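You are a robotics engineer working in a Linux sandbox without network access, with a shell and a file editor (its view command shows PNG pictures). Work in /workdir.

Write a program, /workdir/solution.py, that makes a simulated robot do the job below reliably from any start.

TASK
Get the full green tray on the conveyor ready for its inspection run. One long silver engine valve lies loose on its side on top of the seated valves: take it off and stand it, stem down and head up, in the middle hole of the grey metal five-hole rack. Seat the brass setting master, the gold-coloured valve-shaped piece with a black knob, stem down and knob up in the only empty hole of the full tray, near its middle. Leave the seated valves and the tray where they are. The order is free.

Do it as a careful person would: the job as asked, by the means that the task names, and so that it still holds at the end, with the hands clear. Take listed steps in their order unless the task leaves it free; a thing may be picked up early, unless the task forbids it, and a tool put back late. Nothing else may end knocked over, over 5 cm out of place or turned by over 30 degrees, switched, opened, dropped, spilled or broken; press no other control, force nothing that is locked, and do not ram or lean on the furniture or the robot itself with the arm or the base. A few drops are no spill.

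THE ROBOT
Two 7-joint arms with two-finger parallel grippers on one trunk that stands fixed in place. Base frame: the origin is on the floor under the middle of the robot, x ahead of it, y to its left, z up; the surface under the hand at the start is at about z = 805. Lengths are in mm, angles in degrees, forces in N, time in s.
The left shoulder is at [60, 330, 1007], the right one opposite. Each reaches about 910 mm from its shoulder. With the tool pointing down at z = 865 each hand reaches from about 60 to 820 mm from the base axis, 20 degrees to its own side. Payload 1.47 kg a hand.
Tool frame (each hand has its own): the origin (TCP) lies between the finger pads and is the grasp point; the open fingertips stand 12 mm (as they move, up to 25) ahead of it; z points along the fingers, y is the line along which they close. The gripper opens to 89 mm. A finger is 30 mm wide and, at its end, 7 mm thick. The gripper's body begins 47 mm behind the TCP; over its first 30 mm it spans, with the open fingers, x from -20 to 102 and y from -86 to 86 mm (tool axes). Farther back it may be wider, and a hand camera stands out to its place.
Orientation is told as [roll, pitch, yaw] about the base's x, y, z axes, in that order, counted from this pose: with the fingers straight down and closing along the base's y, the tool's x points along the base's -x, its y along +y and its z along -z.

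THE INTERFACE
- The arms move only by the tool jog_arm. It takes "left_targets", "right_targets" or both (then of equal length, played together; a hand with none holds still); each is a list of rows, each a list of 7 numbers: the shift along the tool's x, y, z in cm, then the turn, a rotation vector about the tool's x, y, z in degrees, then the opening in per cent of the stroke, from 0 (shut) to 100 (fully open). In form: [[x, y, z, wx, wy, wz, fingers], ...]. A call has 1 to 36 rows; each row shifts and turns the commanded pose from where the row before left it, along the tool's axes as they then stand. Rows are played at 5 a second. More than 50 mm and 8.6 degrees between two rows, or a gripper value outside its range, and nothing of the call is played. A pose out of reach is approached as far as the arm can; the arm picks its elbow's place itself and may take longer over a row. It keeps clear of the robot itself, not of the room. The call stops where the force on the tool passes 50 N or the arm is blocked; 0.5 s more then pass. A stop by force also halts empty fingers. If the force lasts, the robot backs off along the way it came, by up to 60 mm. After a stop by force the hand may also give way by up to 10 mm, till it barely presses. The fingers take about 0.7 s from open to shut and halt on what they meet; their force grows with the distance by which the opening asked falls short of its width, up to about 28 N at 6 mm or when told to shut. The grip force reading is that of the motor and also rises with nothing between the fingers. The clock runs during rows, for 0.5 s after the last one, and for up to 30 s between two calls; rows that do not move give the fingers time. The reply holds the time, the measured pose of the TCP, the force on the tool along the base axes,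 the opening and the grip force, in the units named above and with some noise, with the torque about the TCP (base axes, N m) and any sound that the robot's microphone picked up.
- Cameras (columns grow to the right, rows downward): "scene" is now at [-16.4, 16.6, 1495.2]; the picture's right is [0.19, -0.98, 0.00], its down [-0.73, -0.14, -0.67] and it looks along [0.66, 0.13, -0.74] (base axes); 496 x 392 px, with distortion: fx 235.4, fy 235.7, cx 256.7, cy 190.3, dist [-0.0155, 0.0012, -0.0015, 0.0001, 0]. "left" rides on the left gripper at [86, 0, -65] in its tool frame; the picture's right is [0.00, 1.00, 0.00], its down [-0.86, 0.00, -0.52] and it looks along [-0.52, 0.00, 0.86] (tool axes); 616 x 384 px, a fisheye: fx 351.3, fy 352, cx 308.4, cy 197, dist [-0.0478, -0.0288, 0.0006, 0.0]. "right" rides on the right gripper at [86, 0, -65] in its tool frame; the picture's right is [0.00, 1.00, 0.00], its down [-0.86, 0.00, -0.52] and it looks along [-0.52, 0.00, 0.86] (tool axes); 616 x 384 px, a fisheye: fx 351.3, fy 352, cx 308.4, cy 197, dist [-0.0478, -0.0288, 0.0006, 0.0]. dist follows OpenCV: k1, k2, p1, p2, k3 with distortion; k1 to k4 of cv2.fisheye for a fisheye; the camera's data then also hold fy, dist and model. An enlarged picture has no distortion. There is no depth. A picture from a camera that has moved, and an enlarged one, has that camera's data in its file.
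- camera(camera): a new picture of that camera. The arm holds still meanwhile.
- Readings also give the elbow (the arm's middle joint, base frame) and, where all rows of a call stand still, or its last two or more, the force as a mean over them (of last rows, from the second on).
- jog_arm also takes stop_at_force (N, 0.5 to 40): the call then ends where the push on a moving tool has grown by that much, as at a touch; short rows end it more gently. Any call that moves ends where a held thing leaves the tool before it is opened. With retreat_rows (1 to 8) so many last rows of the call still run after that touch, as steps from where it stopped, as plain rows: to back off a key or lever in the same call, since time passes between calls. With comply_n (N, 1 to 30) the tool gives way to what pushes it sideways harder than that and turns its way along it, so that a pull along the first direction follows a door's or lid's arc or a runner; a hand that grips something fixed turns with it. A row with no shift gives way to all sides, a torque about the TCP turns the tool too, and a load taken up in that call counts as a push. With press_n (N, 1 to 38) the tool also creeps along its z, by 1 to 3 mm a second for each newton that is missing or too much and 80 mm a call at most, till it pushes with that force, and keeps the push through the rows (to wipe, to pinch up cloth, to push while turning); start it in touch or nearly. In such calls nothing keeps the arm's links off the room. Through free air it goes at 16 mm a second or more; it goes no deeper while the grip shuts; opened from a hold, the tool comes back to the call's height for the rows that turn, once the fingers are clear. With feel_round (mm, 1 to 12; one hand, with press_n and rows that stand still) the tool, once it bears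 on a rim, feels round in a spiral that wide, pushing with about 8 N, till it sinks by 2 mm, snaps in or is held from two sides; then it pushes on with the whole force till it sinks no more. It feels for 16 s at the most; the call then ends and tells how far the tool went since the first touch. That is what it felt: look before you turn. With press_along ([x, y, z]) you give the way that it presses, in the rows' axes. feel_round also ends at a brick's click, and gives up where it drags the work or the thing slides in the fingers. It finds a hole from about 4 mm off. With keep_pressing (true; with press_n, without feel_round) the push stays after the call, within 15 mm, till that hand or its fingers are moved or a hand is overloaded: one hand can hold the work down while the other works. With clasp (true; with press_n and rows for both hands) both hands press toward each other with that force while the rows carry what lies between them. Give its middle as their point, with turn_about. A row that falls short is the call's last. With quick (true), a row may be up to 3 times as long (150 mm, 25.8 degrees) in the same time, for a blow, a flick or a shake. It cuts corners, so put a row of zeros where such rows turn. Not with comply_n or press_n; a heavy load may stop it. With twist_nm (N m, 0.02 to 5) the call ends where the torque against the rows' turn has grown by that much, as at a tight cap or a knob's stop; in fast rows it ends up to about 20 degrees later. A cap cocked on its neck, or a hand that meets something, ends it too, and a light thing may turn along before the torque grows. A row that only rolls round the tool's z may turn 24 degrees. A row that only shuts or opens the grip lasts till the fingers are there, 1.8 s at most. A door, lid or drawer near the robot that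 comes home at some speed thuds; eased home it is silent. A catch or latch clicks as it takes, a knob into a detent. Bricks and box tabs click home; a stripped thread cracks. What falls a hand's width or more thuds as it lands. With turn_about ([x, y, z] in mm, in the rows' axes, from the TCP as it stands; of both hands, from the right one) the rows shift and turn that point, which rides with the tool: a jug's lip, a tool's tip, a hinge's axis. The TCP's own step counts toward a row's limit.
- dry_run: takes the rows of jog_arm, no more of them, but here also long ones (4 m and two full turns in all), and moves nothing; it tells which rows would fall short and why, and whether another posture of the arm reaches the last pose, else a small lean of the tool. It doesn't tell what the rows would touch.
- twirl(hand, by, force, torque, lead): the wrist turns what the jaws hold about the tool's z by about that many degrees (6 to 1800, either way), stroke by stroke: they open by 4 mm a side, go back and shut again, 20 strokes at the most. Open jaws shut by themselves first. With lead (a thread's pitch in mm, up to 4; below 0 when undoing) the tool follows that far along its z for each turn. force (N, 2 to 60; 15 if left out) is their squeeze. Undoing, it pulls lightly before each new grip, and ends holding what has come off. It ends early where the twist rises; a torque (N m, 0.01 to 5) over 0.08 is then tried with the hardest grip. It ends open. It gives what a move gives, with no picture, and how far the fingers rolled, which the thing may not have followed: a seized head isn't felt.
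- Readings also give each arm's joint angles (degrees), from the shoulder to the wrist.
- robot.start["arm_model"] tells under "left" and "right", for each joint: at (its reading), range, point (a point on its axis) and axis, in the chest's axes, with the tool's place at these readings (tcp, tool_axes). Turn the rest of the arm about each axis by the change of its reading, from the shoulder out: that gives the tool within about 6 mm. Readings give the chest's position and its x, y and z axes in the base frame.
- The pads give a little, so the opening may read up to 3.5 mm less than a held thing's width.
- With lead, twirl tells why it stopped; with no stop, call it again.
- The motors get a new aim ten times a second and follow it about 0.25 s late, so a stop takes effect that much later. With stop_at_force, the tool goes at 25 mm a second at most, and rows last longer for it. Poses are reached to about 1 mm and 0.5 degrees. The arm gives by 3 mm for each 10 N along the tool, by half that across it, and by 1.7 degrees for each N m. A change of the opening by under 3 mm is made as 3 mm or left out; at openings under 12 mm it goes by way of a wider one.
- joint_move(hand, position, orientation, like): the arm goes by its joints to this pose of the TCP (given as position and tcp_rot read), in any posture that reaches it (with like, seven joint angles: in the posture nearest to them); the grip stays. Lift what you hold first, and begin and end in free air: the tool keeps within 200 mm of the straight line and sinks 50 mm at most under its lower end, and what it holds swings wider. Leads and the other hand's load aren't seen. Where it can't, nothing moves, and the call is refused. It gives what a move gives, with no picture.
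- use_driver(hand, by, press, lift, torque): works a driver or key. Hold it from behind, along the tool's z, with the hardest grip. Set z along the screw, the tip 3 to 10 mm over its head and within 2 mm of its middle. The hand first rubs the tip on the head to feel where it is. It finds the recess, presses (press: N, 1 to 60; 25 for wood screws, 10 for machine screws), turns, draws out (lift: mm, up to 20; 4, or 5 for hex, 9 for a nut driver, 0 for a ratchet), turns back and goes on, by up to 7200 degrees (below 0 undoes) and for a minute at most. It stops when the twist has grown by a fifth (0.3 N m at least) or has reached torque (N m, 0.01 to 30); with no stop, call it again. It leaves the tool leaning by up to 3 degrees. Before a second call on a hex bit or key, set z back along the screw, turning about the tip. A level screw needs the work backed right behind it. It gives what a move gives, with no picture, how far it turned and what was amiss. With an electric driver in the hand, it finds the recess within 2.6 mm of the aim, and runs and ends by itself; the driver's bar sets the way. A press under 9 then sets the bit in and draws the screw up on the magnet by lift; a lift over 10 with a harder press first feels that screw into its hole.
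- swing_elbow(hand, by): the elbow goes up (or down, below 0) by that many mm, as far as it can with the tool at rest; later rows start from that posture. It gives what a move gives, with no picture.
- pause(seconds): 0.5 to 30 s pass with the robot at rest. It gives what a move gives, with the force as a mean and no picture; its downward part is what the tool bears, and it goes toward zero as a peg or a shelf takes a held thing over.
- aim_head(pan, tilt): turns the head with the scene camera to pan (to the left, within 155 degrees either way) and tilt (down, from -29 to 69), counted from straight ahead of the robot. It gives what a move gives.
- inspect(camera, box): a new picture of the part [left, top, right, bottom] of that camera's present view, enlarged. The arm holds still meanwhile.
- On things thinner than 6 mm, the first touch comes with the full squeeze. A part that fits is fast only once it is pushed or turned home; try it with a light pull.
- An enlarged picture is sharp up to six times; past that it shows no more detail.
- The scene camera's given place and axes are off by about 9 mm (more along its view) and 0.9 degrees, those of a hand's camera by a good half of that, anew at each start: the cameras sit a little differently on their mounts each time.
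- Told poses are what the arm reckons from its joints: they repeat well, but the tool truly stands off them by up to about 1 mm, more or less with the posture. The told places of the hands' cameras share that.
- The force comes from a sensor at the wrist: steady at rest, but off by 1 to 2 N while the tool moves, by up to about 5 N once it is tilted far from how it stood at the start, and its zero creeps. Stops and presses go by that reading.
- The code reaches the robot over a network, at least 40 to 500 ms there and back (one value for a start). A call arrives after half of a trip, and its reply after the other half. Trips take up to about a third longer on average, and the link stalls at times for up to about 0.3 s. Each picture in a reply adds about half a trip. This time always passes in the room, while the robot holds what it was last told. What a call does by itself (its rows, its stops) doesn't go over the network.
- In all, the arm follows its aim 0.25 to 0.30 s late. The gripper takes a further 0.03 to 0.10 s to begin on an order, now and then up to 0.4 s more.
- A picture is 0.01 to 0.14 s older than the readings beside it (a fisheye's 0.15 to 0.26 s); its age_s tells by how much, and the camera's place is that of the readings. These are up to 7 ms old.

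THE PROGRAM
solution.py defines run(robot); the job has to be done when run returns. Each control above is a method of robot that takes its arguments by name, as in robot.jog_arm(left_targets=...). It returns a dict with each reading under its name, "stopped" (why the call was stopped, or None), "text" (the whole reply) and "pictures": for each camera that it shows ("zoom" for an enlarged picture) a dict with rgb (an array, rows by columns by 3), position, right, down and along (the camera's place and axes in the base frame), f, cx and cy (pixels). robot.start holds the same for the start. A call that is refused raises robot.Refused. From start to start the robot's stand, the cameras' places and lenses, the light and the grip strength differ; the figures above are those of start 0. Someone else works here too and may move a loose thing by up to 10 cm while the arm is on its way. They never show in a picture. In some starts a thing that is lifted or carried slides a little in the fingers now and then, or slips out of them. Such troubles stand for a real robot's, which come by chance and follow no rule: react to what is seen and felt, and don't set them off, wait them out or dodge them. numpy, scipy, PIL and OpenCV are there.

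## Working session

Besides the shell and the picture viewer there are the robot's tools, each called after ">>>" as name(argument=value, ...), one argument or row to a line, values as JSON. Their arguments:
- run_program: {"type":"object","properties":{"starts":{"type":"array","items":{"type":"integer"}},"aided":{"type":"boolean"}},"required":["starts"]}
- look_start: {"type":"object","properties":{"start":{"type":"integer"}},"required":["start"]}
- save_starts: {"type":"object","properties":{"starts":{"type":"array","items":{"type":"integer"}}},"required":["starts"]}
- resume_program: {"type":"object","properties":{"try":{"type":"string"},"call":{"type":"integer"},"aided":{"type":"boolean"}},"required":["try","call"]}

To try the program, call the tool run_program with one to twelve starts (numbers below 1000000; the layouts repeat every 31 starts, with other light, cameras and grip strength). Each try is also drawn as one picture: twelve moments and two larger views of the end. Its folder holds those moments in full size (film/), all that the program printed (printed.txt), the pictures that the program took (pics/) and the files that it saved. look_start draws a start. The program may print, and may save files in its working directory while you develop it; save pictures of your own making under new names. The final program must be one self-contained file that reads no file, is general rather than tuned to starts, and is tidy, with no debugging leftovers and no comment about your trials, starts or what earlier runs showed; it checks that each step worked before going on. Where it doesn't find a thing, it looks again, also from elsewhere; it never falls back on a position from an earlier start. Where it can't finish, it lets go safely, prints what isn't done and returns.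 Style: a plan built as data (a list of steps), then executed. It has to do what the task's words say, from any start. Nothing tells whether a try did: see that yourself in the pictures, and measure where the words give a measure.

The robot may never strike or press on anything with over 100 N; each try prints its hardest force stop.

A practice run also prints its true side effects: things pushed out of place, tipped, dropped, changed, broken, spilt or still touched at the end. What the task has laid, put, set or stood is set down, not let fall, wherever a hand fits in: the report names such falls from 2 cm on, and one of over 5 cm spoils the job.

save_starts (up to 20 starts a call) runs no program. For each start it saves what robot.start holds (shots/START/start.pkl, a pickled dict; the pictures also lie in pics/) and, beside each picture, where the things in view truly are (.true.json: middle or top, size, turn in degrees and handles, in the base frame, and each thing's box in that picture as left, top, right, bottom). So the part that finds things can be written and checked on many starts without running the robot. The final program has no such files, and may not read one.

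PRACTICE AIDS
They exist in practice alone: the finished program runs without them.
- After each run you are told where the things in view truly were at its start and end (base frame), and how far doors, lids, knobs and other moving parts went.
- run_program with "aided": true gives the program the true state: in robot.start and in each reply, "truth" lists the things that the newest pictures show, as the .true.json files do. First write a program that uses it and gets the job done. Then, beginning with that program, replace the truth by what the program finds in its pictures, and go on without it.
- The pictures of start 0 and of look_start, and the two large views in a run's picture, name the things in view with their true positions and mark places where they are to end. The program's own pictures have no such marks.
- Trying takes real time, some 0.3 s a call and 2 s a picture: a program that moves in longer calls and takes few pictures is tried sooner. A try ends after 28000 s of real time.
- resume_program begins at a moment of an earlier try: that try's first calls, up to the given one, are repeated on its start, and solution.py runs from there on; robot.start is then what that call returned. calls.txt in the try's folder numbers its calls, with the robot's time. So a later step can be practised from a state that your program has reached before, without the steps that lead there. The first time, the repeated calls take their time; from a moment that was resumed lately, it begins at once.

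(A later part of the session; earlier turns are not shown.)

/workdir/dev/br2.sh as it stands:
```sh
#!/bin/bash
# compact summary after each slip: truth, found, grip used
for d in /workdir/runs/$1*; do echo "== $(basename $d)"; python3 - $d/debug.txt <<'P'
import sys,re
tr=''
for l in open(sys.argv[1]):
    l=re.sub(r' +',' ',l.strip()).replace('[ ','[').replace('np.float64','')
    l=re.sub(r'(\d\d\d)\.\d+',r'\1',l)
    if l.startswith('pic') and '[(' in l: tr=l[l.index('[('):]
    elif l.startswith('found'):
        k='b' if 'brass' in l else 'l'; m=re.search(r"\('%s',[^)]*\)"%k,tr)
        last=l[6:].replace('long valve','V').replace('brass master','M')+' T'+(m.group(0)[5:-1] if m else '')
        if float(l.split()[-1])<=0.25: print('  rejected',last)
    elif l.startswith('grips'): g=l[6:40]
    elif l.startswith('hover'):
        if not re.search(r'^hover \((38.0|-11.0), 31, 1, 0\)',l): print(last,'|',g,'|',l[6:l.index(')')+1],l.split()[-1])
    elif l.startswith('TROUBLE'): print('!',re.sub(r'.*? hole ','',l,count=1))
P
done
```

```bash
cd /workdir/dev; ls; ./br2.sh 025 | head -150
```

```text
base.py
br2.sh
brief.sh
build.py
dbg.sh
ed.py
fk.py
geo.py
good_022.py
m7.pkl
old1
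old2
old3
old4
p_debug.py
p_geom.py
p_job.py
p_outline.py
p_relief.py
p_robot.py
p_tray.py
probe.py
sheet.py
sl.sh
t1.py
t10.py
t11.py
t12.py
t13.py
t14.py
t15.py
t16.py
t17.py
t18.py
t19.py
t2.py
t20.py
t21.py
t22.py
t23.py
t24.py
t25.py
t26.py
t27.py
t28.py
t29.py
t3.py
t30.py
t31.py
t4.py
t5.py
t6.py
t7.py
t8.py
t9.py
util.py
v1.py
v2.py
x_deep.py
x_drop.py
x_lane.py
x_moved.py
x_probe.py
== 025_start1
V [823 -5.7 942] [714 -4.99 932] 0.55 T 770, -5, 938, 180, 84 | 10 [(3.9, 0.0, (38.0, -24, 1, 0)), | (38.0, -24, 1, 0) 0.16
! the long valve is no longer where it was seen
V [824 -6.24 942] [714 -4.63 931] 0.57 T 770, -5, 938, 180, 84 | 3 [(4.6, 0.0, (38.0, -34, 1, 0)),  | (38.0, -34, 1, 0) 0.68
! the hole is no longer where it was seen
! the long valve is not seen standing in its hole
V [369 -66.81 818] [367 42.64 808] 0.56 T 370, -12, 813, 36, 84 | 140 [(15.5, 9.2, (38.0, 46, -1, 14 | (38.0, 46, -1, 140) 0.51
! the brass master is no longer where it was seen
! the brass master slipped out of the fingers
M [450 296 818] [375 362 807] 0.8 T 422, 321, 814, 39, 83 | 117 [(1.2, 0.0, (-11.0, 6, 1, 0)), | (-11.0, 6, 1, 0) 0.69
== 025_start2
V [775 -4.26 943] [666 -4.44 930] 0.57 T 720, -5, 938, 180, 84 | 10 [(3.0, 0.0, (38.0, -9, 1, 0)),  | (38.0, -9, 1, 0) 0.15
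! the long valve is no longer where it was seen
V [776 -4.52 941 ] [666 -4.31 931] 0.59 T 720, -5, 938, 180, 84 | 6 [(3.9, 0.0, (38.0, -24, 1, 0)),  | (38.0, -24, 1, 0) 0.72
! the hole is no longer where it was seen
! the long valve slipped out of the fingers
! the long valve slipped out of the fingers
! what stands round the long valve cannot be seen
! what stands round the long valve cannot be seen
  rejected V [730 17.54 943] [730 -91.76 930] 0.13 T 326, -441, 813, -6, 84
! the long valve cannot be reached safely
! it found no way there; nothing moved
! the brass master is no longer where it was seen
! the brass master slipped out of the fingers
! what stands round the long valve cannot be seen
! what stands round the long valve cannot be seen
V [327 -385 819] [330 -494 808. ] 0.47 T 326, -441, 813, -6, 84 | 42 [(4.9, 0.0, (38.0, 31, 1, 0)),  | (38.0, 36, -1, 0) 0.62
== 025_start6
V [825 43.9 942] [715 44.33 932] 0.6 T 770, 45, 938, 180, 84 | 10 [(3.7, 0.0, (58.0, -9, 1, 0)),  | (58.0, -9, 1, 0) 0.17
! the long valve is no longer where it was seen
V [825 43.08 943] [715 44.55 931] 0.54 T 770, 45, 938, 180, 84 | 6 [(4.0, 0.0, (38.0, -24, 1, 0)),  | (38.0, -24, 1, 0) 0.73
! the hole is no longer where it was seen
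! the long valve is not seen standing in its hole
V [360 -15.18 819] [367 93.99 808] 0.59 T 364, 40, 813, 169, 84 | 10 [(4.9, 0.0, (38.0, 44, 1, 20)), | (38.0, 44, 1, 20) 0.34
! the brass master is no longer where it was seen
```

```bash
cd /workdir/dev; wc -l p_*.py; cat p_job.py
```

```text
   27 p_debug.py
  206 p_geom.py
  663 p_job.py
  320 p_outline.py
   83 p_relief.py
  200 p_robot.py
  128 p_tray.py
 1627 total


# ---------------------------------------------------------------- grips

def edges_on(view, centre):
    """The places of the edges that show on a level round this centre, as a tree of x and y."""
    grid = level_grid(centre, 280, 2.0)
    labels, _ = ndimage.label((view.sample(grid, edginess(view.rgb)) > 0.35) & view.shows(grid))
    return cKDTree(grid[(labels > 0) & (np.bincount(labels.ravel()) > 15)[labels]][:, :2])


def top_under(lie):
    """The height over which fingers pass clear of what a part lies on."""
    top = min(lie.face[2] - HEAD_RADIUS, lie.tip[2] - STEM_RADIUS)
    for known, margin in ((BENCH_Z, 2.5), (TRAY_Z, 4.5)):
        if -30 < top - known < 10:
            return known + margin
    return top + 1.5


class Grip(namedtuple("Grip", "at lean camera_side roll")):
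    """A way to take a part between the fingertips, so far along it from its head's face.

    The fingers lean toward its tip by lean, and from above it round its axis by roll.
    The camera is on its head's side (camera_side 1) or on its tip's side (-1)."""

    @property
    def width(self):
        return 2 * (KNOB_RADIUS if self.at < 0 else STEM_RADIUS)

    @property
    def opening(self):
        return self.width + (10 if self.roll else 14)

    def pose(self, lie):
        along = lie.axis
        above = turn(self.roll * along) @ unit(UP - along[2] * along + [1e-6, 0, 0])
        z = np.sin(np.radians(self.lean)) * along - np.cos(np.radians(self.lean)) * above
        x = -self.camera_side * unit(along - np.dot(along, z) * z)
        R = np.column_stack([x, np.cross(z, x), z])
        tips, through = finger_tips(self.opening) @ R.T, lie.at(self.at)
        p = through + z * min((through[2] + tips[:, 2].min() - top_under(lie)) / max(-z[2], 0.1), 10 - FINGER_REACH)
        if self.at < 0:
            p -= along * (((p + tips - lie.face) @ along).max() + 4.5)
        return Pose(p, R)

    def fits(self, lie, pose):
        """Whether the part's axis lies well between the fingers, and its head clear of them."""
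        held = lie.within(pose)
        x, _, z = held.at(np.arange(-lie.part.knob, 0) if self.at < 0 else np.arange(15, lie.part.length)).T
        head = held.at(1.0) + np.outer(np.linspace(-HEAD_RADIUS, HEAD_RADIUS, 9), np.cross(held.axis, [0, 1, 0]))
        in_the_way = (np.abs(head[:, 0]) < 15.5) & (head[:, 2] < FINGER_REACH)
        return np.sum((np.abs(x) < 14) & (z < FINGER_REACH - 1.5)) >= 6 and not in_the_way.any()


def upright_grips(lie):
    styles = product((31, 44), range(-180, 180, 20)) if lie.is_steep else [(31, 0)]
    return [Grip(lie.part.hold, lean, 1, roll) for lean, roll in styles]


def carrying_grips(lie):
    rolls = range(-180, 180, 20) if lie.is_steep else (0, -12, 12, -22, 22, -32, 32, -45, 45)
    styles = product({lie.part.hold, 38.0, 58.0, 75.0, 90.0}, (25, 15, 0, -15, -30, -40, -50), (1, -1), rolls)
    return [Grip(at, 6 + side * slant, side, roll) for at, slant, side, roll in styles]


def can_stand_up(held):
    """Whether this grip lets the part be stood upright with the hand above it and the camera uppermost."""
    x, y, z = held.axis
    at = ((FINGER_REACH - 4) * UP - held.face) @ held.axis
    return x < 0 and abs(y) < 0.2 and 0.3 < z < 0.75 and at < held.part.hold + 14


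def pose_to_hold(held, tip, axis, R):
    """The tool pose, turned as little as may be from R, that brings the held part's tip and axis there."""
    R = turn(turn_between(R @ held.axis, axis)) @ R
    return Pose(tip - R @ held.tip, R)


def sightings(part, view, guesses, tray=None):
    """The ways in which the part may lie in this view, near one of these levels and pitches, the likeliest first."""
    spots, fits = [], []
    for z, pitch in guesses:
        grid = level_grid(view.on_level(view.size / 2, z + 4), 220, 1.0)
        spots += [(*each, pitch) for each in spot(
            view, grid, partial(part.pattern, pitch=pitch), np.arange(0, 360, 5 if pitch else 3), PART_EDGE,
            tray.covers(grid, 25) if tray else 1, 3)]
    spots = sorted(spots, key=lambda each: -each[2])[:3 + len(guesses) // 2]
    for middle, heading, score, pitch in spots:
        for flip in (0, 180) if score > max(0.12, 0.65 * spots[0][2]) else ():
            lie = part.lying(middle - 4 * UP, heading + flip, pitch)
            spans = [30, 0.5, 12, 0.5, 12] if tray else [30, 20, 10, 35, 10]
            lie, fit = lie.refined([view], lie.sightlines(view), spans)
            debug("spot", part.name, middle, heading + flip, pitch, score, lie.face, lie.tip, fit)
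            if fit > 0.3 and view.shows(lie.face) and lie.is_brass(view) == part.brass:
                fits.append((fit - 0.1 * bool(pitch), lie))
    return [lie for _, lie in sorted(fits, key=lambda pair: -pair[0])]


def best_fit(lie, views):
    """The part's place in these views: flat on the bench or the tray, unless it fits much better otherwise."""
    def laid_flat(guess):
        top = BENCH_Z if guess.middle[2] < (BENCH_Z + TRAY_Z) / 2 else TRAY_Z
        face, tip = (views[0].on_level(views[0].project(end), top + radius)
                     for end, radius in ((guess.face, HEAD_RADIUS), (guess.tip, STEM_RADIUS)))
        flat = guess.part.lying(at_height((face + tip) / 2, top), heading_of(tip - face))
        return flat.refined(views, UP, [12, 0.5, 8, 0.5, 8])

    free = lie.at_true_depth(views)
    free, free_fit = free.refined(views, free.sightlines(views[0]), [8, 8, 4, 12, 4])
    flat, flat_fit = max(laid_flat(lie), laid_flat(free), key=lambda pair: pair[1])
    debug("best_fit", flat.face, flat.tip, flat_fit, "free", free.face, free.tip, free_fit)
    return (free, free_fit) if free_fit > flat_fit + 0.12 else (flat, flat_fit)


# ---------------------------------------------------------------- the job

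OPEN_TO_LEAVE = 55.0
PARKED = {"left": Pose.leaning([330, 420, 1130], 130), "right": Pose.leaning([250, -540, 1150], -150)}
PARKED_JOINTS = {"left": [5, -37, -14, 122, -8, 95, -57], "right": [4, -43, -29, 116, -20, 103, -52]}
OVER_TRAY, OVER_GAUGES = BENCH_Z + 165, BENCH_Z + 265     # heights that clear the tray, and the gauges to its right

# Poses for calibrating each hand's camera: shift from the tray's middle; yaw, lean and its heading
CALIBRATION = {
    "left": [((-220, 0, 160), 30, 0, 0), ((-180, 60, 140), 90, 20, -10), ((-100, -45, 140), 180, 45, 0),
             ((-100, -95, 140), 250, 30, 0), ((-180, -45, 150), 305, 10, 0)],
    "right": [((-220, -195, 180), -5, 15, 30), ((-200, -195, 180), -60, 30, 90), ((-120, -115, 180), -150, 45, 30),
              ((-140, -115, 180), -230, 30, 30), ((-200, -205, 180), -280, 15, 30)]}

# Levels and pitches at which a fallen part is looked for
FALLEN = [*((z, 0) for z in np.linspace(BENCH_Z, TRAY_Z, 4)), (BENCH_Z + 40, 40), (BENCH_Z + 80, 55)]

Station = namedtuple("Station", "place pose before")


class Job:
    def __init__(self, robot):
        self.rig = Rig(robot)
        self.tray_middle = self.tray = None
        self.stations = []      # places on the bench, each with a tool pose and what its camera showed at first
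        self.seats = {}         # for each part, its hole as last seen
        self.last_seen = {}     # for each part, where it was last known to be
        self.rest = None        # the middle of a bare place on the bench
        self.gap = None         # the y at which parts can cross to and from the tray without passing over controls
        self.misses = []        # where the fingertips have failed since they last took hold of something
        self.troubled = False

    # ---- getting about

    def floor(self, hand, goal):
        """The height that clears everything between the hand and the goal."""
        rightmost = min(self.rig.pose(hand).p[1], goal.p[1])
        among_gauges = hand == WATCHER or (self.tray and rightmost < self.tray.low[1] - 60)
        return OVER_GAUGES if among_gauges else OVER_TRAY

    def park(self, hand):
        rig, goal = self.rig, PARKED[hand]
        if rig.pose(hand).gap(goal)[0] > 10 and not rig.travel(hand, goal, self.floor(hand, goal)):
            rig.play(hand, [rig.raised(hand, rig.pose(hand), OVER_GAUGES + 50)], 25.0)
            rig.repose(hand, goal, PARKED_JOINTS[hand])
        if np.abs(rig.joints(hand) - PARKED_JOINTS[hand]).max() > (90 if rig.load(hand) else 25):
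            rig.repose(hand, goal, PARKED_JOINTS[hand])

    def clear_hands(self):
        self.park(WATCHER)
        self.park(WORKER)

    def look(self, hand, target, distance, wanted, within=45.0):
        """Points a hand's camera at the target from as near the wanted direction as is easily reached."""
        rig, home, options = self.rig, heading_of(SHOULDER[hand] - target), []
        across = unit(np.cross(wanted, level(home + 1)))
        for off, round_about in [(0, 0), *product(np.arange(9, within + 1, 9), range(0, 360, 30))]:
            way = turn(off * turn(round_about * wanted) @ across) @ wanted
            for twist in (0, 35, -35, 70, -70, 105, -105) if way[2] > 0.5 else ():
                pose = looking(target + distance * way, target, level(home + twist))
                pose = rig.raised(hand, pose, self.floor(hand, pose), way)
                if NEAREST_REACH < stretch(hand, pose) < EASY_REACH and pose.R[2, 2] < -0.25:
                    options.append((off + abs(twist) / 12, pose))
        poses = [pose for _, pose in sorted(options, key=lambda option: option[0])]
        return any(rig.travel(hand, pose, self.floor(hand, pose)) for pose in poses[:4] + poses[4:100:8])

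    def view_pair(self, hand, points, bearing):
        """Two close-ups of these points, slanting down from either side of a bearing."""
        target = (points.min(0) + points.max(0)) / 2
        nearer = np.sign((self.rig.pose(hand).to_base(LENS_AT) - target) @ level(bearing + 90)) or 1
        views = []
        for by in (25 * nearer, -25 * nearer):
            if not self.look(hand, target, 300, slanted(bearing + by, 45), 20):
                raise Trouble(f"the {hand} hand cannot get a view of the hole")
            views.append(self.rig.close_up(hand, points, 20))
        return views

    # ---- getting ready

    def survey(self):
        """Finds the tray with the head's camera."""
        self.clear_hands()
        for pan in (5, 30, -20):
            self.rig.take_in(self.rig.robot.aim_head(pan=pan, tilt=45))
            self.tray_middle = find_tray(self.rig.picture("scene"))
            debug("tray middle", self.tray_middle)
            if self.tray_middle is not None:
                return
        raise Trouble("no green tray is in sight")

    def calibrate(self, hand):
        """Finds how a hand's camera really sits, from its views of the tray."""
        self.clear_hands()
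        self.rig.mount[hand] = np.zeros(6)
        views = []
        for shift, *angles in CALIBRATION[hand]:
            pose = Pose.leaning(self.tray_middle + shift, *angles)
            while stretch(hand, pose) > EASY_REACH:
                pose = pose.shifted(5 * unit(at_height(SHOULDER[hand] - pose.p, 0)))
            if self.rig.travel(hand, pose, self.floor(hand, pose)):
                views.append(self.rig.picture(hand))
        mount, heads, misfit = calibrate(views, self.tray_middle)
        debug("mount", hand, mount, len(heads), heads[0, 2], misfit)
        if misfit > 1.5:
            raise Trouble(f"the {hand} camera's views of the tray disagree by {misfit:.1f} mm")
        self.rig.mount[hand] = mount
        if hand == WORKER:
            self.tray = Tray(heads)
            debug("tray", self.tray.low, self.tray.high)

    def record_bench(self):
        """Pictures the bench and the controls, so that a part that falls among them will stand out."""
        front, middle = self.tray.low[0], self.tray.centre[1]
        self.stations = []
        for place in (*([front - 95, middle + y, BENCH_Z + 50] for y in (-190, 0, 190)),
                      *([front - 310, y, BENCH_Z] for y in (-310, -130, 60, 250))):
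            view = self.overview(np.array(place))
            if view:
                self.stations.append(Station(np.array(place), self.rig.pose(WORKER), view))

    # ---- finding things

    def bench_places(self):
        return [np.array([self.tray.low[0] - back, y, BENCH_Z]) for back in (310, 210, 410)
                for y in (200, 30, -140, -310, 370, -480, 540)]

    def tray_places(self):
        return [self.tray.centre + [dx, dy, 0] for dx in (-70, 70) for dy in (-150, 0, 150)]

    def overview(self, place, pose=None):
        """A picture of all round the place, from this pose or as straight above as may be; or None."""
        rig = self.rig
        self.park(WATCHER)
        rig.set_fingers(STROKE)
        if pose:
            there = rig.travel(WORKER, pose, self.floor(WORKER, pose))
            if not there:
                self.park(WORKER)
                there = rig.travel(WORKER, pose, self.floor(WORKER, pose))
        else:
            there = self.look(WORKER, place, 330 if place[2] > BENCH_Z + 100 else 380, UP)
        return rig.close_up(WORKER, [place], 200) if there else None

    def find_rack(self, known):
        tool = self.rig.pose(WORKER)
        if known and np.linalg.norm((tool.p - known.mouth)[:2]) < 120:
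            self.rig.move(WORKER, [tool.shifted([20, 170, 15])])
        elif not self.rig.held:
            self.park(WORKER)
        places = by_distance(self.bench_places(), SHOULDER[WATCHER] + [300, 0, 0])
        for place in [known.mouth, *places] if known else places:
            place = at_height(place, BENCH_Z + RACK_HEIGHT)
            if not self.look(WATCHER, place, 330, slanted(0, 20)):
                continue
            for mouth, heading, score in spot(self.rig.picture(WATCHER), level_grid(place, 220, 1.5), rack_pattern,
                                              np.arange(0, 180, 2.0), RACK_EDGE, 1, 2):
                debug("rack spot", mouth, heading, score)
                if score > 0.35 and self.look(WATCHER, mouth, 300, slanted(0, 20)):
                    seat = rack_seat(mouth, heading)
                    if seat.confirm([self.rig.close_up(WATCHER, seat.centres, 25)]):
                        return seat
        raise Trouble("the rack is not in sight")

    def find_hole(self, known):
        if self.rig.held:
            self.lay_down()
        for place in [self.tray.centre, *self.tray_places()]:
            view = self.overview(place)
            seat = view and self.tray.empty_hole(view)
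            if seat:
                debug("hole", seat.mouth)
                return seat
        if known:
            return known
        raise Trouble("the tray's empty hole is not in sight")

    def search(self, part):
        """Goes from place to place; yields each view with a way in which the part may lie in it."""
        tray, bench = ([Station(place, None, None) for place in places]
< truncated lines 303-376 >
...ddles]
            debug("barest", len(middles), scores and max(scores), scores and middles[int(np.argmax(scores))])
            if middles and max(scores) > 38:
                self.rest = middles[int(np.argmax(scores))]
                return
        raise Trouble("the bench has no bare place")

    def find_gap(self):
        """Finds the barest lane across the row of controls in front of the tray."""
        lanes, (front, right, _), left = [], self.tray.low, self.tray.high[1]
        for place in np.linspace([front - 135, right + 70, BENCH_Z + 35], [front - 135, left - 70, BENCH_Z + 35], 3):
            if self.look(WORKER, place, 350, UP):
                view = self.rig.picture(WORKER)
                edges = edges_on(view, place).data
                across = edges[np.abs(edges[:, 0] - place[0]) < 30, 1]
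                for y in np.clip(place[1] + np.arange(-70, 71, 5), right + 20, left):
                    if view.shows(level_grid([place[0], y, place[2]], 45, 15)).all():
                        lanes.append((np.exp(-((across - y) / 40) ** 2).sum(), y))
        self.gap = min(lanes)[1] if lanes else None
        debug("barest lane", self.gap, np.array(lanes)[::8].round().tolist())

    # ---- handling

    def good_grips(self, lie, grips, relief, worst):
        """Those of the grips that hold well, are within reach and are no riskier than worst, the easiest first."""
        options = []
        for grip in grips:
            pose = grip.pose(lie)
            reach = stretch(WORKER, pose)
            clearance = pose.to_base(HAND_CORNERS)[:, 2].min() - top_under(lie)
            if reach < FULL_REACH and clearance > 12 and pose.R[2, 2] < -0.35 and grip.fits(lie, pose):
                risk = relief.risk(pose, grip.opening, (0, 12, 30, 55)) if relief else 0.0
                misses = sum(20 / (1 + pose.gap(miss)[0] / 8 + pose.gap(miss)[1] / 30) for miss in self.misses)
                effort = abs(grip.at - lie.part.hold) / 30 + angle_between(pose.R[:, 2], -UP) / 15 + 6 * abs(pose.R[2, 1])
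                effort += (grip.camera_side < 0) + max(0, reach - EASY_REACH) / 5 + reach / 300
                if risk + misses / 4 < worst:
                    options.append((effort + risk + misses, risk, grip))
        debug("grips", len(options), [(round(float(c), 1), round(float(k), 1), tuple(s)) for c, k, s in sorted(options)[:4]])
        return [grip for *_, grip in sorted(options)[:20]]

    def hover(self, lie, grips, relief):
        """Goes to just short of the first of these grips that the arm reaches, and returns it; or None."""
        for grip in grips:
            pose = grip.pose(lie)
            for back in (70, 100, 130):
                short = pose.shifted(-back * pose.R[:, 2])
                if not relief or not relief.risk(short, STROKE, [-8]):
                    if self.rig.travel(WORKER, short, self.floor(WORKER, pose), then=[pose]):
                        return grip
                    break
        return None

    def pick(self, lie, grips, relief, worst):
        """Picks the part up with one of these grips; says whether the arm reached any."""
        rig, part = self.rig, lie.part
        grips = self.good_grips(lie, grips, relief, worst)
        grip = self.hover(lie, grips, relief)
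        if grips and (not grip or rig.wrist_is_flipped(WORKER) and not lie.is_steep):
            self.park(WORKER)
            grip = self.hover(lie, grips, relief)
        if not grip:
            return False
        above = UP - lie.is_steep * rig.pose(WORKER).R[:, 2]
        seen, fit = lie.refined([rig.close_up(WORKER, lie.ends, 20)], above, [6, 0.2, 6, 0.2, 6])
        debug("hover", tuple(grip), seen.face, seen.tip, fit)
        if fit < 0.2 or np.linalg.norm(seen.face - lie.face) > 7.5:
            raise Trouble(f"the {part.name} is no longer where it was seen")
        self.close_on(Lie(part, (seen.face + lie.face) / 2, seen.axis + lie.axis), grip)
        return True

    def close_on(self, lie, grip):
        rig, pose = self.rig, grip.pose(lie)
        ahead = pose.R[:, 2]
        rig.set_fingers(grip.opening)
        self.misses.append(pose)
        if rig.feel(pose.shifted(-9 * ahead), 5.0, 4.0):
            raise Trouble("the fingers met something on the way down")
        if rig.feel(pose, 1.5, 4.0):
            rig.move(WORKER, [rig.pose(WORKER).shifted(-1.5 * ahead)])
        rig.set_fingers(0.0)
        width = rig.opening(WORKER)
        if not grip.width - 4.2 < width < grip.width + 1.8:
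            rig.set_fingers(max(grip.opening, width + 6))
            raise Trouble(f"the fingers shut to {width} mm, not on the {lie.part.name}")
        held = lie.within(rig.pose(WORKER))
        debug("held", held.face, held.axis)
        rig.held, self.misses = Lie(lie.part, held.face * [1, 0, 1], held.axis * [1, 0, 1]), []
        rig.move(WORKER, [rig.pose(WORKER).shifted(-60 * lie.axis if lie.is_steep else 15 * (UP - ahead))], 10.0)

    def withdraw(self, floor):
        """Takes the empty hand back along its fingers and over the floor, as far as the arm allows, and opens it."""
        rig = self.rig
        back = rig.pose(WORKER).shifted(10 * UP - 70 * rig.pose(WORKER).R[:, 2])
        rig.play(WORKER, [back, rig.raised(WORKER, back, floor)], 15.0)
        rig.set_fingers(STROKE)

    def let_go(self):
        rig = self.rig
        self.last_seen[rig.held.part], rig.held = rig.held.carried_by(rig.pose(WORKER)).middle, None
        rig.set_fingers(OPEN_TO_LEAVE)
        self.withdraw(BENCH_Z)

    def carry(self, goal, then):
        """Takes the held part to the goal: low over the open bench, and not over the controls if it can."""
        rig, front = self.rig, self.tray.low[0]

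        def floor(x):
            return np.interp(x - front, [-260, -130], [BENCH_Z + RACK_HEIGHT + 25, OVER_TRAY])

        start, end = (rig.held.carried_by(pose).middle[0] - front for pose in (rig.pose(WORKER), goal))
        if rig.pose(WORKER).gap(goal)[0] < 30:
            return rig.travel(WORKER, goal, BENCH_Z, [then])
        if self.gap is not None and (start > -40) != (end > -40):
            yaw = 180 * round((rig.pose(WORKER) if start > end else goal).swing_and_yaw()[1] / 180)
            for leans in ((0, 35), (20, 55)):
                lane = [Pose.leaning([front + x, self.gap, BENCH_Z], yaw, lean) for x, lean in zip((-240, 25), leans)]
                lane = [pose.shifted(-pose.R @ rig.held.middle) for pose in lane]
                if rig.travel(WORKER, goal, floor, [then], lane[::-1] if start > end else lane):
                    return True
        return rig.travel(WORKER, goal, floor, [then])

    def lay_down(self):
        rig = self.rig
        self.park(WATCHER)
        for _ in range(2):
            for heading in (90, 70, 110, 45, 135):
                lie = rig.held.part.lying(self.rest, heading)
                R = Pose.leaning(self.rest, heading if rig.held.axis[0] < 0 else heading + 180).R
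                goal = pose_to_hold(rig.held, lie.tip, lie.axis, R)
                if self.carry(goal.shifted(20 * UP), then=goal):
                    rig.feel(goal.shifted(-2 * UP), 1.5, 3.0)
                    return self.let_go()
            self.park(WORKER)
        raise Trouble("the bare place on the bench is out of reach")

    def take(self, part, lie=None):
        """Gets the part into a grip in which it can be stood upright, by way of the bench if need be."""
        rig = self.rig
        for _ in range(4):
            if rig.held and can_stand_up(rig.held):
                return
            if rig.held:
                lie = self.lay_down()
            lie = lie or self.find(part)
            relief = self.relief_round(lie)
            if not (self.pick(lie, upright_grips(lie), relief, 6) or self.pick(lie, carrying_grips(lie), relief, 22)):
                raise Trouble(f"the {part.name} cannot be reached safely")
        raise Trouble(f"the {part.name} cannot be gripped so as to stand it up")

    def bring_over(self, seat):
        """Carries the held part to stand upright over the seat; returns the bearing from which to watch it."""
        self.park(WATCHER)
        outward = heading_of(seat.mouth - SHOULDER[WORKER])
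        for heading in (min(outward, -35), outward - 10, outward + 15, outward - 25):
            R = Pose.leaning(seat.mouth, heading + 180, 58, heading).R
            over, home = (pose_to_hold(self.rig.held, seat.mouth + h * UP, -UP, R) for h in (25, -seat.depth))
            if self.carry(over, then=home):
                return heading - 90 if seat.mouth[2] > BENCH_Z + 100 else heading + 80
        self.lay_down()
        raise Trouble("the hole is out of reach with this grip")

    def line_up(self, seat, bearing):
        """Watches the held part and the seat, and moves the part till it is upright right over the mouth."""
        rig, part = self.rig, self.rig.held.part
        for _ in range(4):
            views = self.view_pair(WATCHER, np.vstack([seat.centres, seat.mouth + (30 + part.length) * UP]), bearing)
            if not seat.confirm(views):
                raise Trouble("the hole is no longer where it was seen")
            tool, hidden = rig.pose(WORKER), (-30, -1) if part.knob else (22, 58)
            for spans in ([12, 3, 8, 3, 12], [30, 4, 30, 4, 55]):
                lie, fit = rig.held.carried_by(tool).refined(views, tool.R[:, 1], spans, hidden)
                debug("in hand", lie.face, lie.tip, fit, "was", rig.held.carried_by(tool).face, rig.held.carried_by(tool).tip)
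                if fit > 0.42:
                    break
            else:
                raise Trouble(f"the {part.name} does not show clearly in the fingers")
            rig.held = lie.within(tool)
            if not can_stand_up(rig.held):
                raise Trouble(f"the {part.name} has turned in the fingers")
            over = pose_to_hold(rig.held, seat.mouth + 15 * UP, -UP, tool.R)
            rig.settle(over)
            if np.linalg.norm((lie.tip - seat.mouth)[:2]) < 4 and angle_between(lie.axis, -UP) < 3:
                return over
        raise Trouble(f"the {part.name} does not stay lined up with its hole")

    def insert(self, seat):
        rig, part = self.rig, self.rig.held.part
        over = self.line_up(seat, self.bring_over(seat))
        home = over.shifted(-(15 + seat.depth) * UP)
        if not rig.feel(home.shifted(7 * UP), 3.0, 5.0):
            rig.feel(home.shifted(-1 * UP), 1.0, 3.0)
        short = rig.pose(WORKER).p[2] - home.p[2]
        debug("short", short)
        if short > 12:
            rig.move(WORKER, [over], 10.0)
            raise Trouble(f"the {part.name} stuck {short:.0f} mm short of its seat")
        self.let_go()

    def seen_standing(self, part):
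        """The part, if it is seen upright and all the way down in its seat or in one like it; or None."""
        self.park(WATCHER)
        self.rig.set_fingers(STROKE)
        seat = self.seats[part]
        proud = part.length - seat.depth
        points = np.vstack([seat.centres, seat.mouth + (proud + part.knob) * UP])
        views = self.view_pair(WORKER, points, heading_of(SHOULDER[WORKER] - seat.mouth))
        if not seat.confirm(views):
            raise Trouble("the hole is no longer where it was seen")
        for mouth in [seat.mouth] if part.brass else by_distance(seat.centres, seat.mouth):
            lie, fit = Lie(part, mouth + proud * UP, -UP).refined(
                views, level(0), [8, 2 + proud / 7, 2 + proud / 7, 3, 3], (proud + 2, 200))
            debug("stands", part.name, lie.face, lie.tip, fit)
            if fit > 0.28 and abs(lie.face[2] - mouth[2] - proud) < 6:
                return lie
        return None

    def place(self, part, find_seat):
        """Gets the part to stand in its seat, from whatever state it is in."""
        rig, seat, lie = self.rig, self.seats.get(part), None
        if rig.held and rig.held.part is not part:
            self.lay_down()
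        if not seat or seat.in_doubt:
            seat = self.seats[part] = find_seat(self, seat)
        if not rig.held and part in self.last_seen and np.linalg.norm((self.last_seen[part] - seat.mouth)[:2]) < 150:
            lie = self.seen_standing(part)
        if not seat.holds(lie):
            self.take(part, lie)
            self.insert(seat)
            if not seat.holds(self.seen_standing(part)):
                raise Trouble(f"the {part.name} is not seen standing in its hole")

    def recover(self):
        """After a trouble: notes where a part fell, and takes an empty hand away from whatever it is near."""
        rig = self.rig
        if rig.lost:
            self.last_seen[rig.lost.part], rig.lost = rig.lost.middle, None
        if not rig.held:
            if rig.fingers[WORKER] < STROKE:
                rig.set_fingers(max(rig.fingers[WORKER], 12.0))
                self.withdraw(OVER_TRAY)
            self.park(WORKER)
        self.troubled = False

    def finish(self):
        if self.rig.held:
            self.lay_down()
        self.clear_hands()


def by_distance(places, point):
    return sorted(places, key=lambda place: np.linalg.norm((place - point)[:2]))


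Step = namedtuple("Step", "aim action arguments tries vital")

STAND_VALVE = Step("stand the loose valve in the rack's middle hole", Job.place, (VALVE, Job.find_rack), 6, False)
SEAT_MASTER = Step("seat the brass master in the tray's empty hole", Job.place, (MASTER, Job.find_hole), 6, False)
PLAN = [
    Step("find the tray", Job.survey, (), 3, True),
    Step("calibrate the right camera", Job.calibrate, (WATCHER,), 3, True),
    Step("calibrate the left camera", Job.calibrate, (WORKER,), 3, True),
    Step("look the bench over", Job.record_bench, (), 3, True),
    Step("find a bare place on the bench", Job.find_rest, (), 3, True),
    Step("look for a way round the controls", Job.find_gap, (), 3, True),
    STAND_VALVE,
    SEAT_MASTER,
    STAND_VALVE._replace(tries=3),      # only a look, if it still stands
    Step("move the hands clear", Job.finish, (), 3, False),
]


def attempt(job, step):
    """Tries a step till it works or its tries are used up; says whether it worked."""
    used = 0
    while used < step.tries:
        try:
            if job.troubled:
                job.recover()
            step.action(job, *step.arguments)
            return True
        except (Trouble, job.rig.robot.Refused, ValueError, IndexError) as trouble:
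            print(f"Trying to {step.aim}: {trouble}.")
            debug("TROUBLE", step.aim, trouble)
            job.troubled = True
            used += 0.25 if isinstance(trouble, Slip) else 1
    return False


def run(robot):
    job, done = Job(robot), {step.aim: False for step in PLAN}
    for step in PLAN:
        done[step.aim] = attempt(job, step)
        if step.vital and not done[step.aim]:
            break
    undone = [aim for aim in done if not done[aim]]
    print("Not done: " + "; ".join(undone) + "." if undone else "Done.")
```

```bash
cd /workdir/dev; sed -n 300,380p p_job.py
```

```text
            if self.tray.covers(last, 0):
                stations.insert(0, Station(at_height(last, TRAY_Z), None, None))
        for place, pose, before in stations + bench:
            view = self.overview(place, pose)
            if not view:
                continue
            if place[2] == TRAY_Z:
                repeats = view.against([(view, step) for step in self.tray.neighbours], TRAY_Z)
                lies = sightings(part, repeats, [(TRAY_Z, 0)], self.tray)[:2]
            else:
                lies = sightings(part, view.against([(before, 0)], place[2]), FALLEN)[:2] if before else []
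                if part.brass or not before:
                    lies += sightings(part, view, [(BENCH_Z, 0)])[:1]
            yield from ((view, lie) for lie in lies)

    def measure(self, view, lie):
        """A sighting's true place and its fit, from two more views; from two nearer ones if it was far off."""
        for lowest, margin in ((BENCH_Z + 45, 75), (BENCH_Z, 25)):
            views, over, along = [view], unit(view.eye.p - lie.middle), unit(at_height(lie.axis, 0))
            target = lie.middle + over * max(0, lowest - lie.middle[2])
            for way in (turn(28 * along) @ over, turn(-28 * along) @ over):
                if self.look(WORKER, target, 240, unit(way - 0.25 * along)):
                    views.append(self.rig.close_up(WORKER, lie.ends, margin))
            lie, fit = best_fit(lie, views) if len(views) > 1 else (lie, 0.0)
            if fit < 0.15 or (fit > 0.45 and np.linalg.norm(lie.middle - target) < 60):
                break
        debug("found", lie.part.name, lie.face, lie.tip, fit)
        return lie, fit

    def find(self, part):
        """Where the loose part lies. The longer the search, the weaker a fit will do."""
        best, best_score = None, 0.27
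        for count, sighting in enumerate(self.search(part)):
            lie, fit = self.measure(*sighting)
            if fit > best_score:
                best, best_score = lie, fit
            if best and best_score > 0.42 - 0.04 * count:
                break
        if not best:
            raise Trouble(f"the {part.name} is not in sight")
        self.last_seen[part] = best.middle
        return best

    def relief_round(self, lie):
        """The heights round a part, or None if it lies on the bare place or on the tray's level top."""
        if np.abs(lie.ends - lie.part.lying(self.rest, 90).ends).max() < 30:
            return None
        if top_under(lie) > TRAY_Z and self.tray.covers(lie.middle, 30):
            return None
        ways = (UP, *(slanted(bearing, 22) for bearing in (0, 90, 180, 270)))
        views = [self.rig.picture(WORKER) for way in ways if self.look(WORKER, lie.middle, 320, way, 20)]
        if len(views) < 3:
            raise Trouble(f"what stands round the {lie.part.name} cannot be seen")
        relief = Relief(views, lie)
        debug_relief(relief, lie)
        return relief

    def find_rest(self):
        """Finds a bare place on the bench where a part can lie, head to the right, and be gripped anew."""
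        room = np.outer(np.arange(-130, 61, 5.0), level(90))
        for place in by_distance(self.bench_places()[:5], [0, 0, 0]):
            if not self.look(WORKER, place, 350, UP):
                continue
            view = self.rig.picture(WORKER)
            edges = edges_on(view, place)
            middles = [p for p in level_grid(place, 80, 10.0).reshape(-1, 3)
                       if all(view.shows(p + room + [side, 0, 0]).all() for side in (-50, 0, 50))]
            scores = [min(edges.query((p + room)[:, :2])[0].min(), 60) - np.abs(p - place) @ [0.2, 0.1, 0]
                      for p in middles]
            debug("barest", len(middles), scores and max(scores), scores and middles[int(np.argmax(scores))])
            if middles and max(scores) > 38:
                self.rest = middles[int(np.argmax(scores))]
                return
        raise Trouble("the bench has no bare place")

    def find_gap(self):
        """Finds the barest lane across the row of controls in front of the tray."""
        lanes, (front, right, _), left = [], self.tray.low, self.tray.high[1]
        for place in np.linspace([front - 135, right + 70, BENCH_Z + 35], [front - 135, left - 70, BENCH_Z + 35], 3):
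            if self.look(WORKER, place, 350, UP):
                view = self.rig.picture(WORKER)
```

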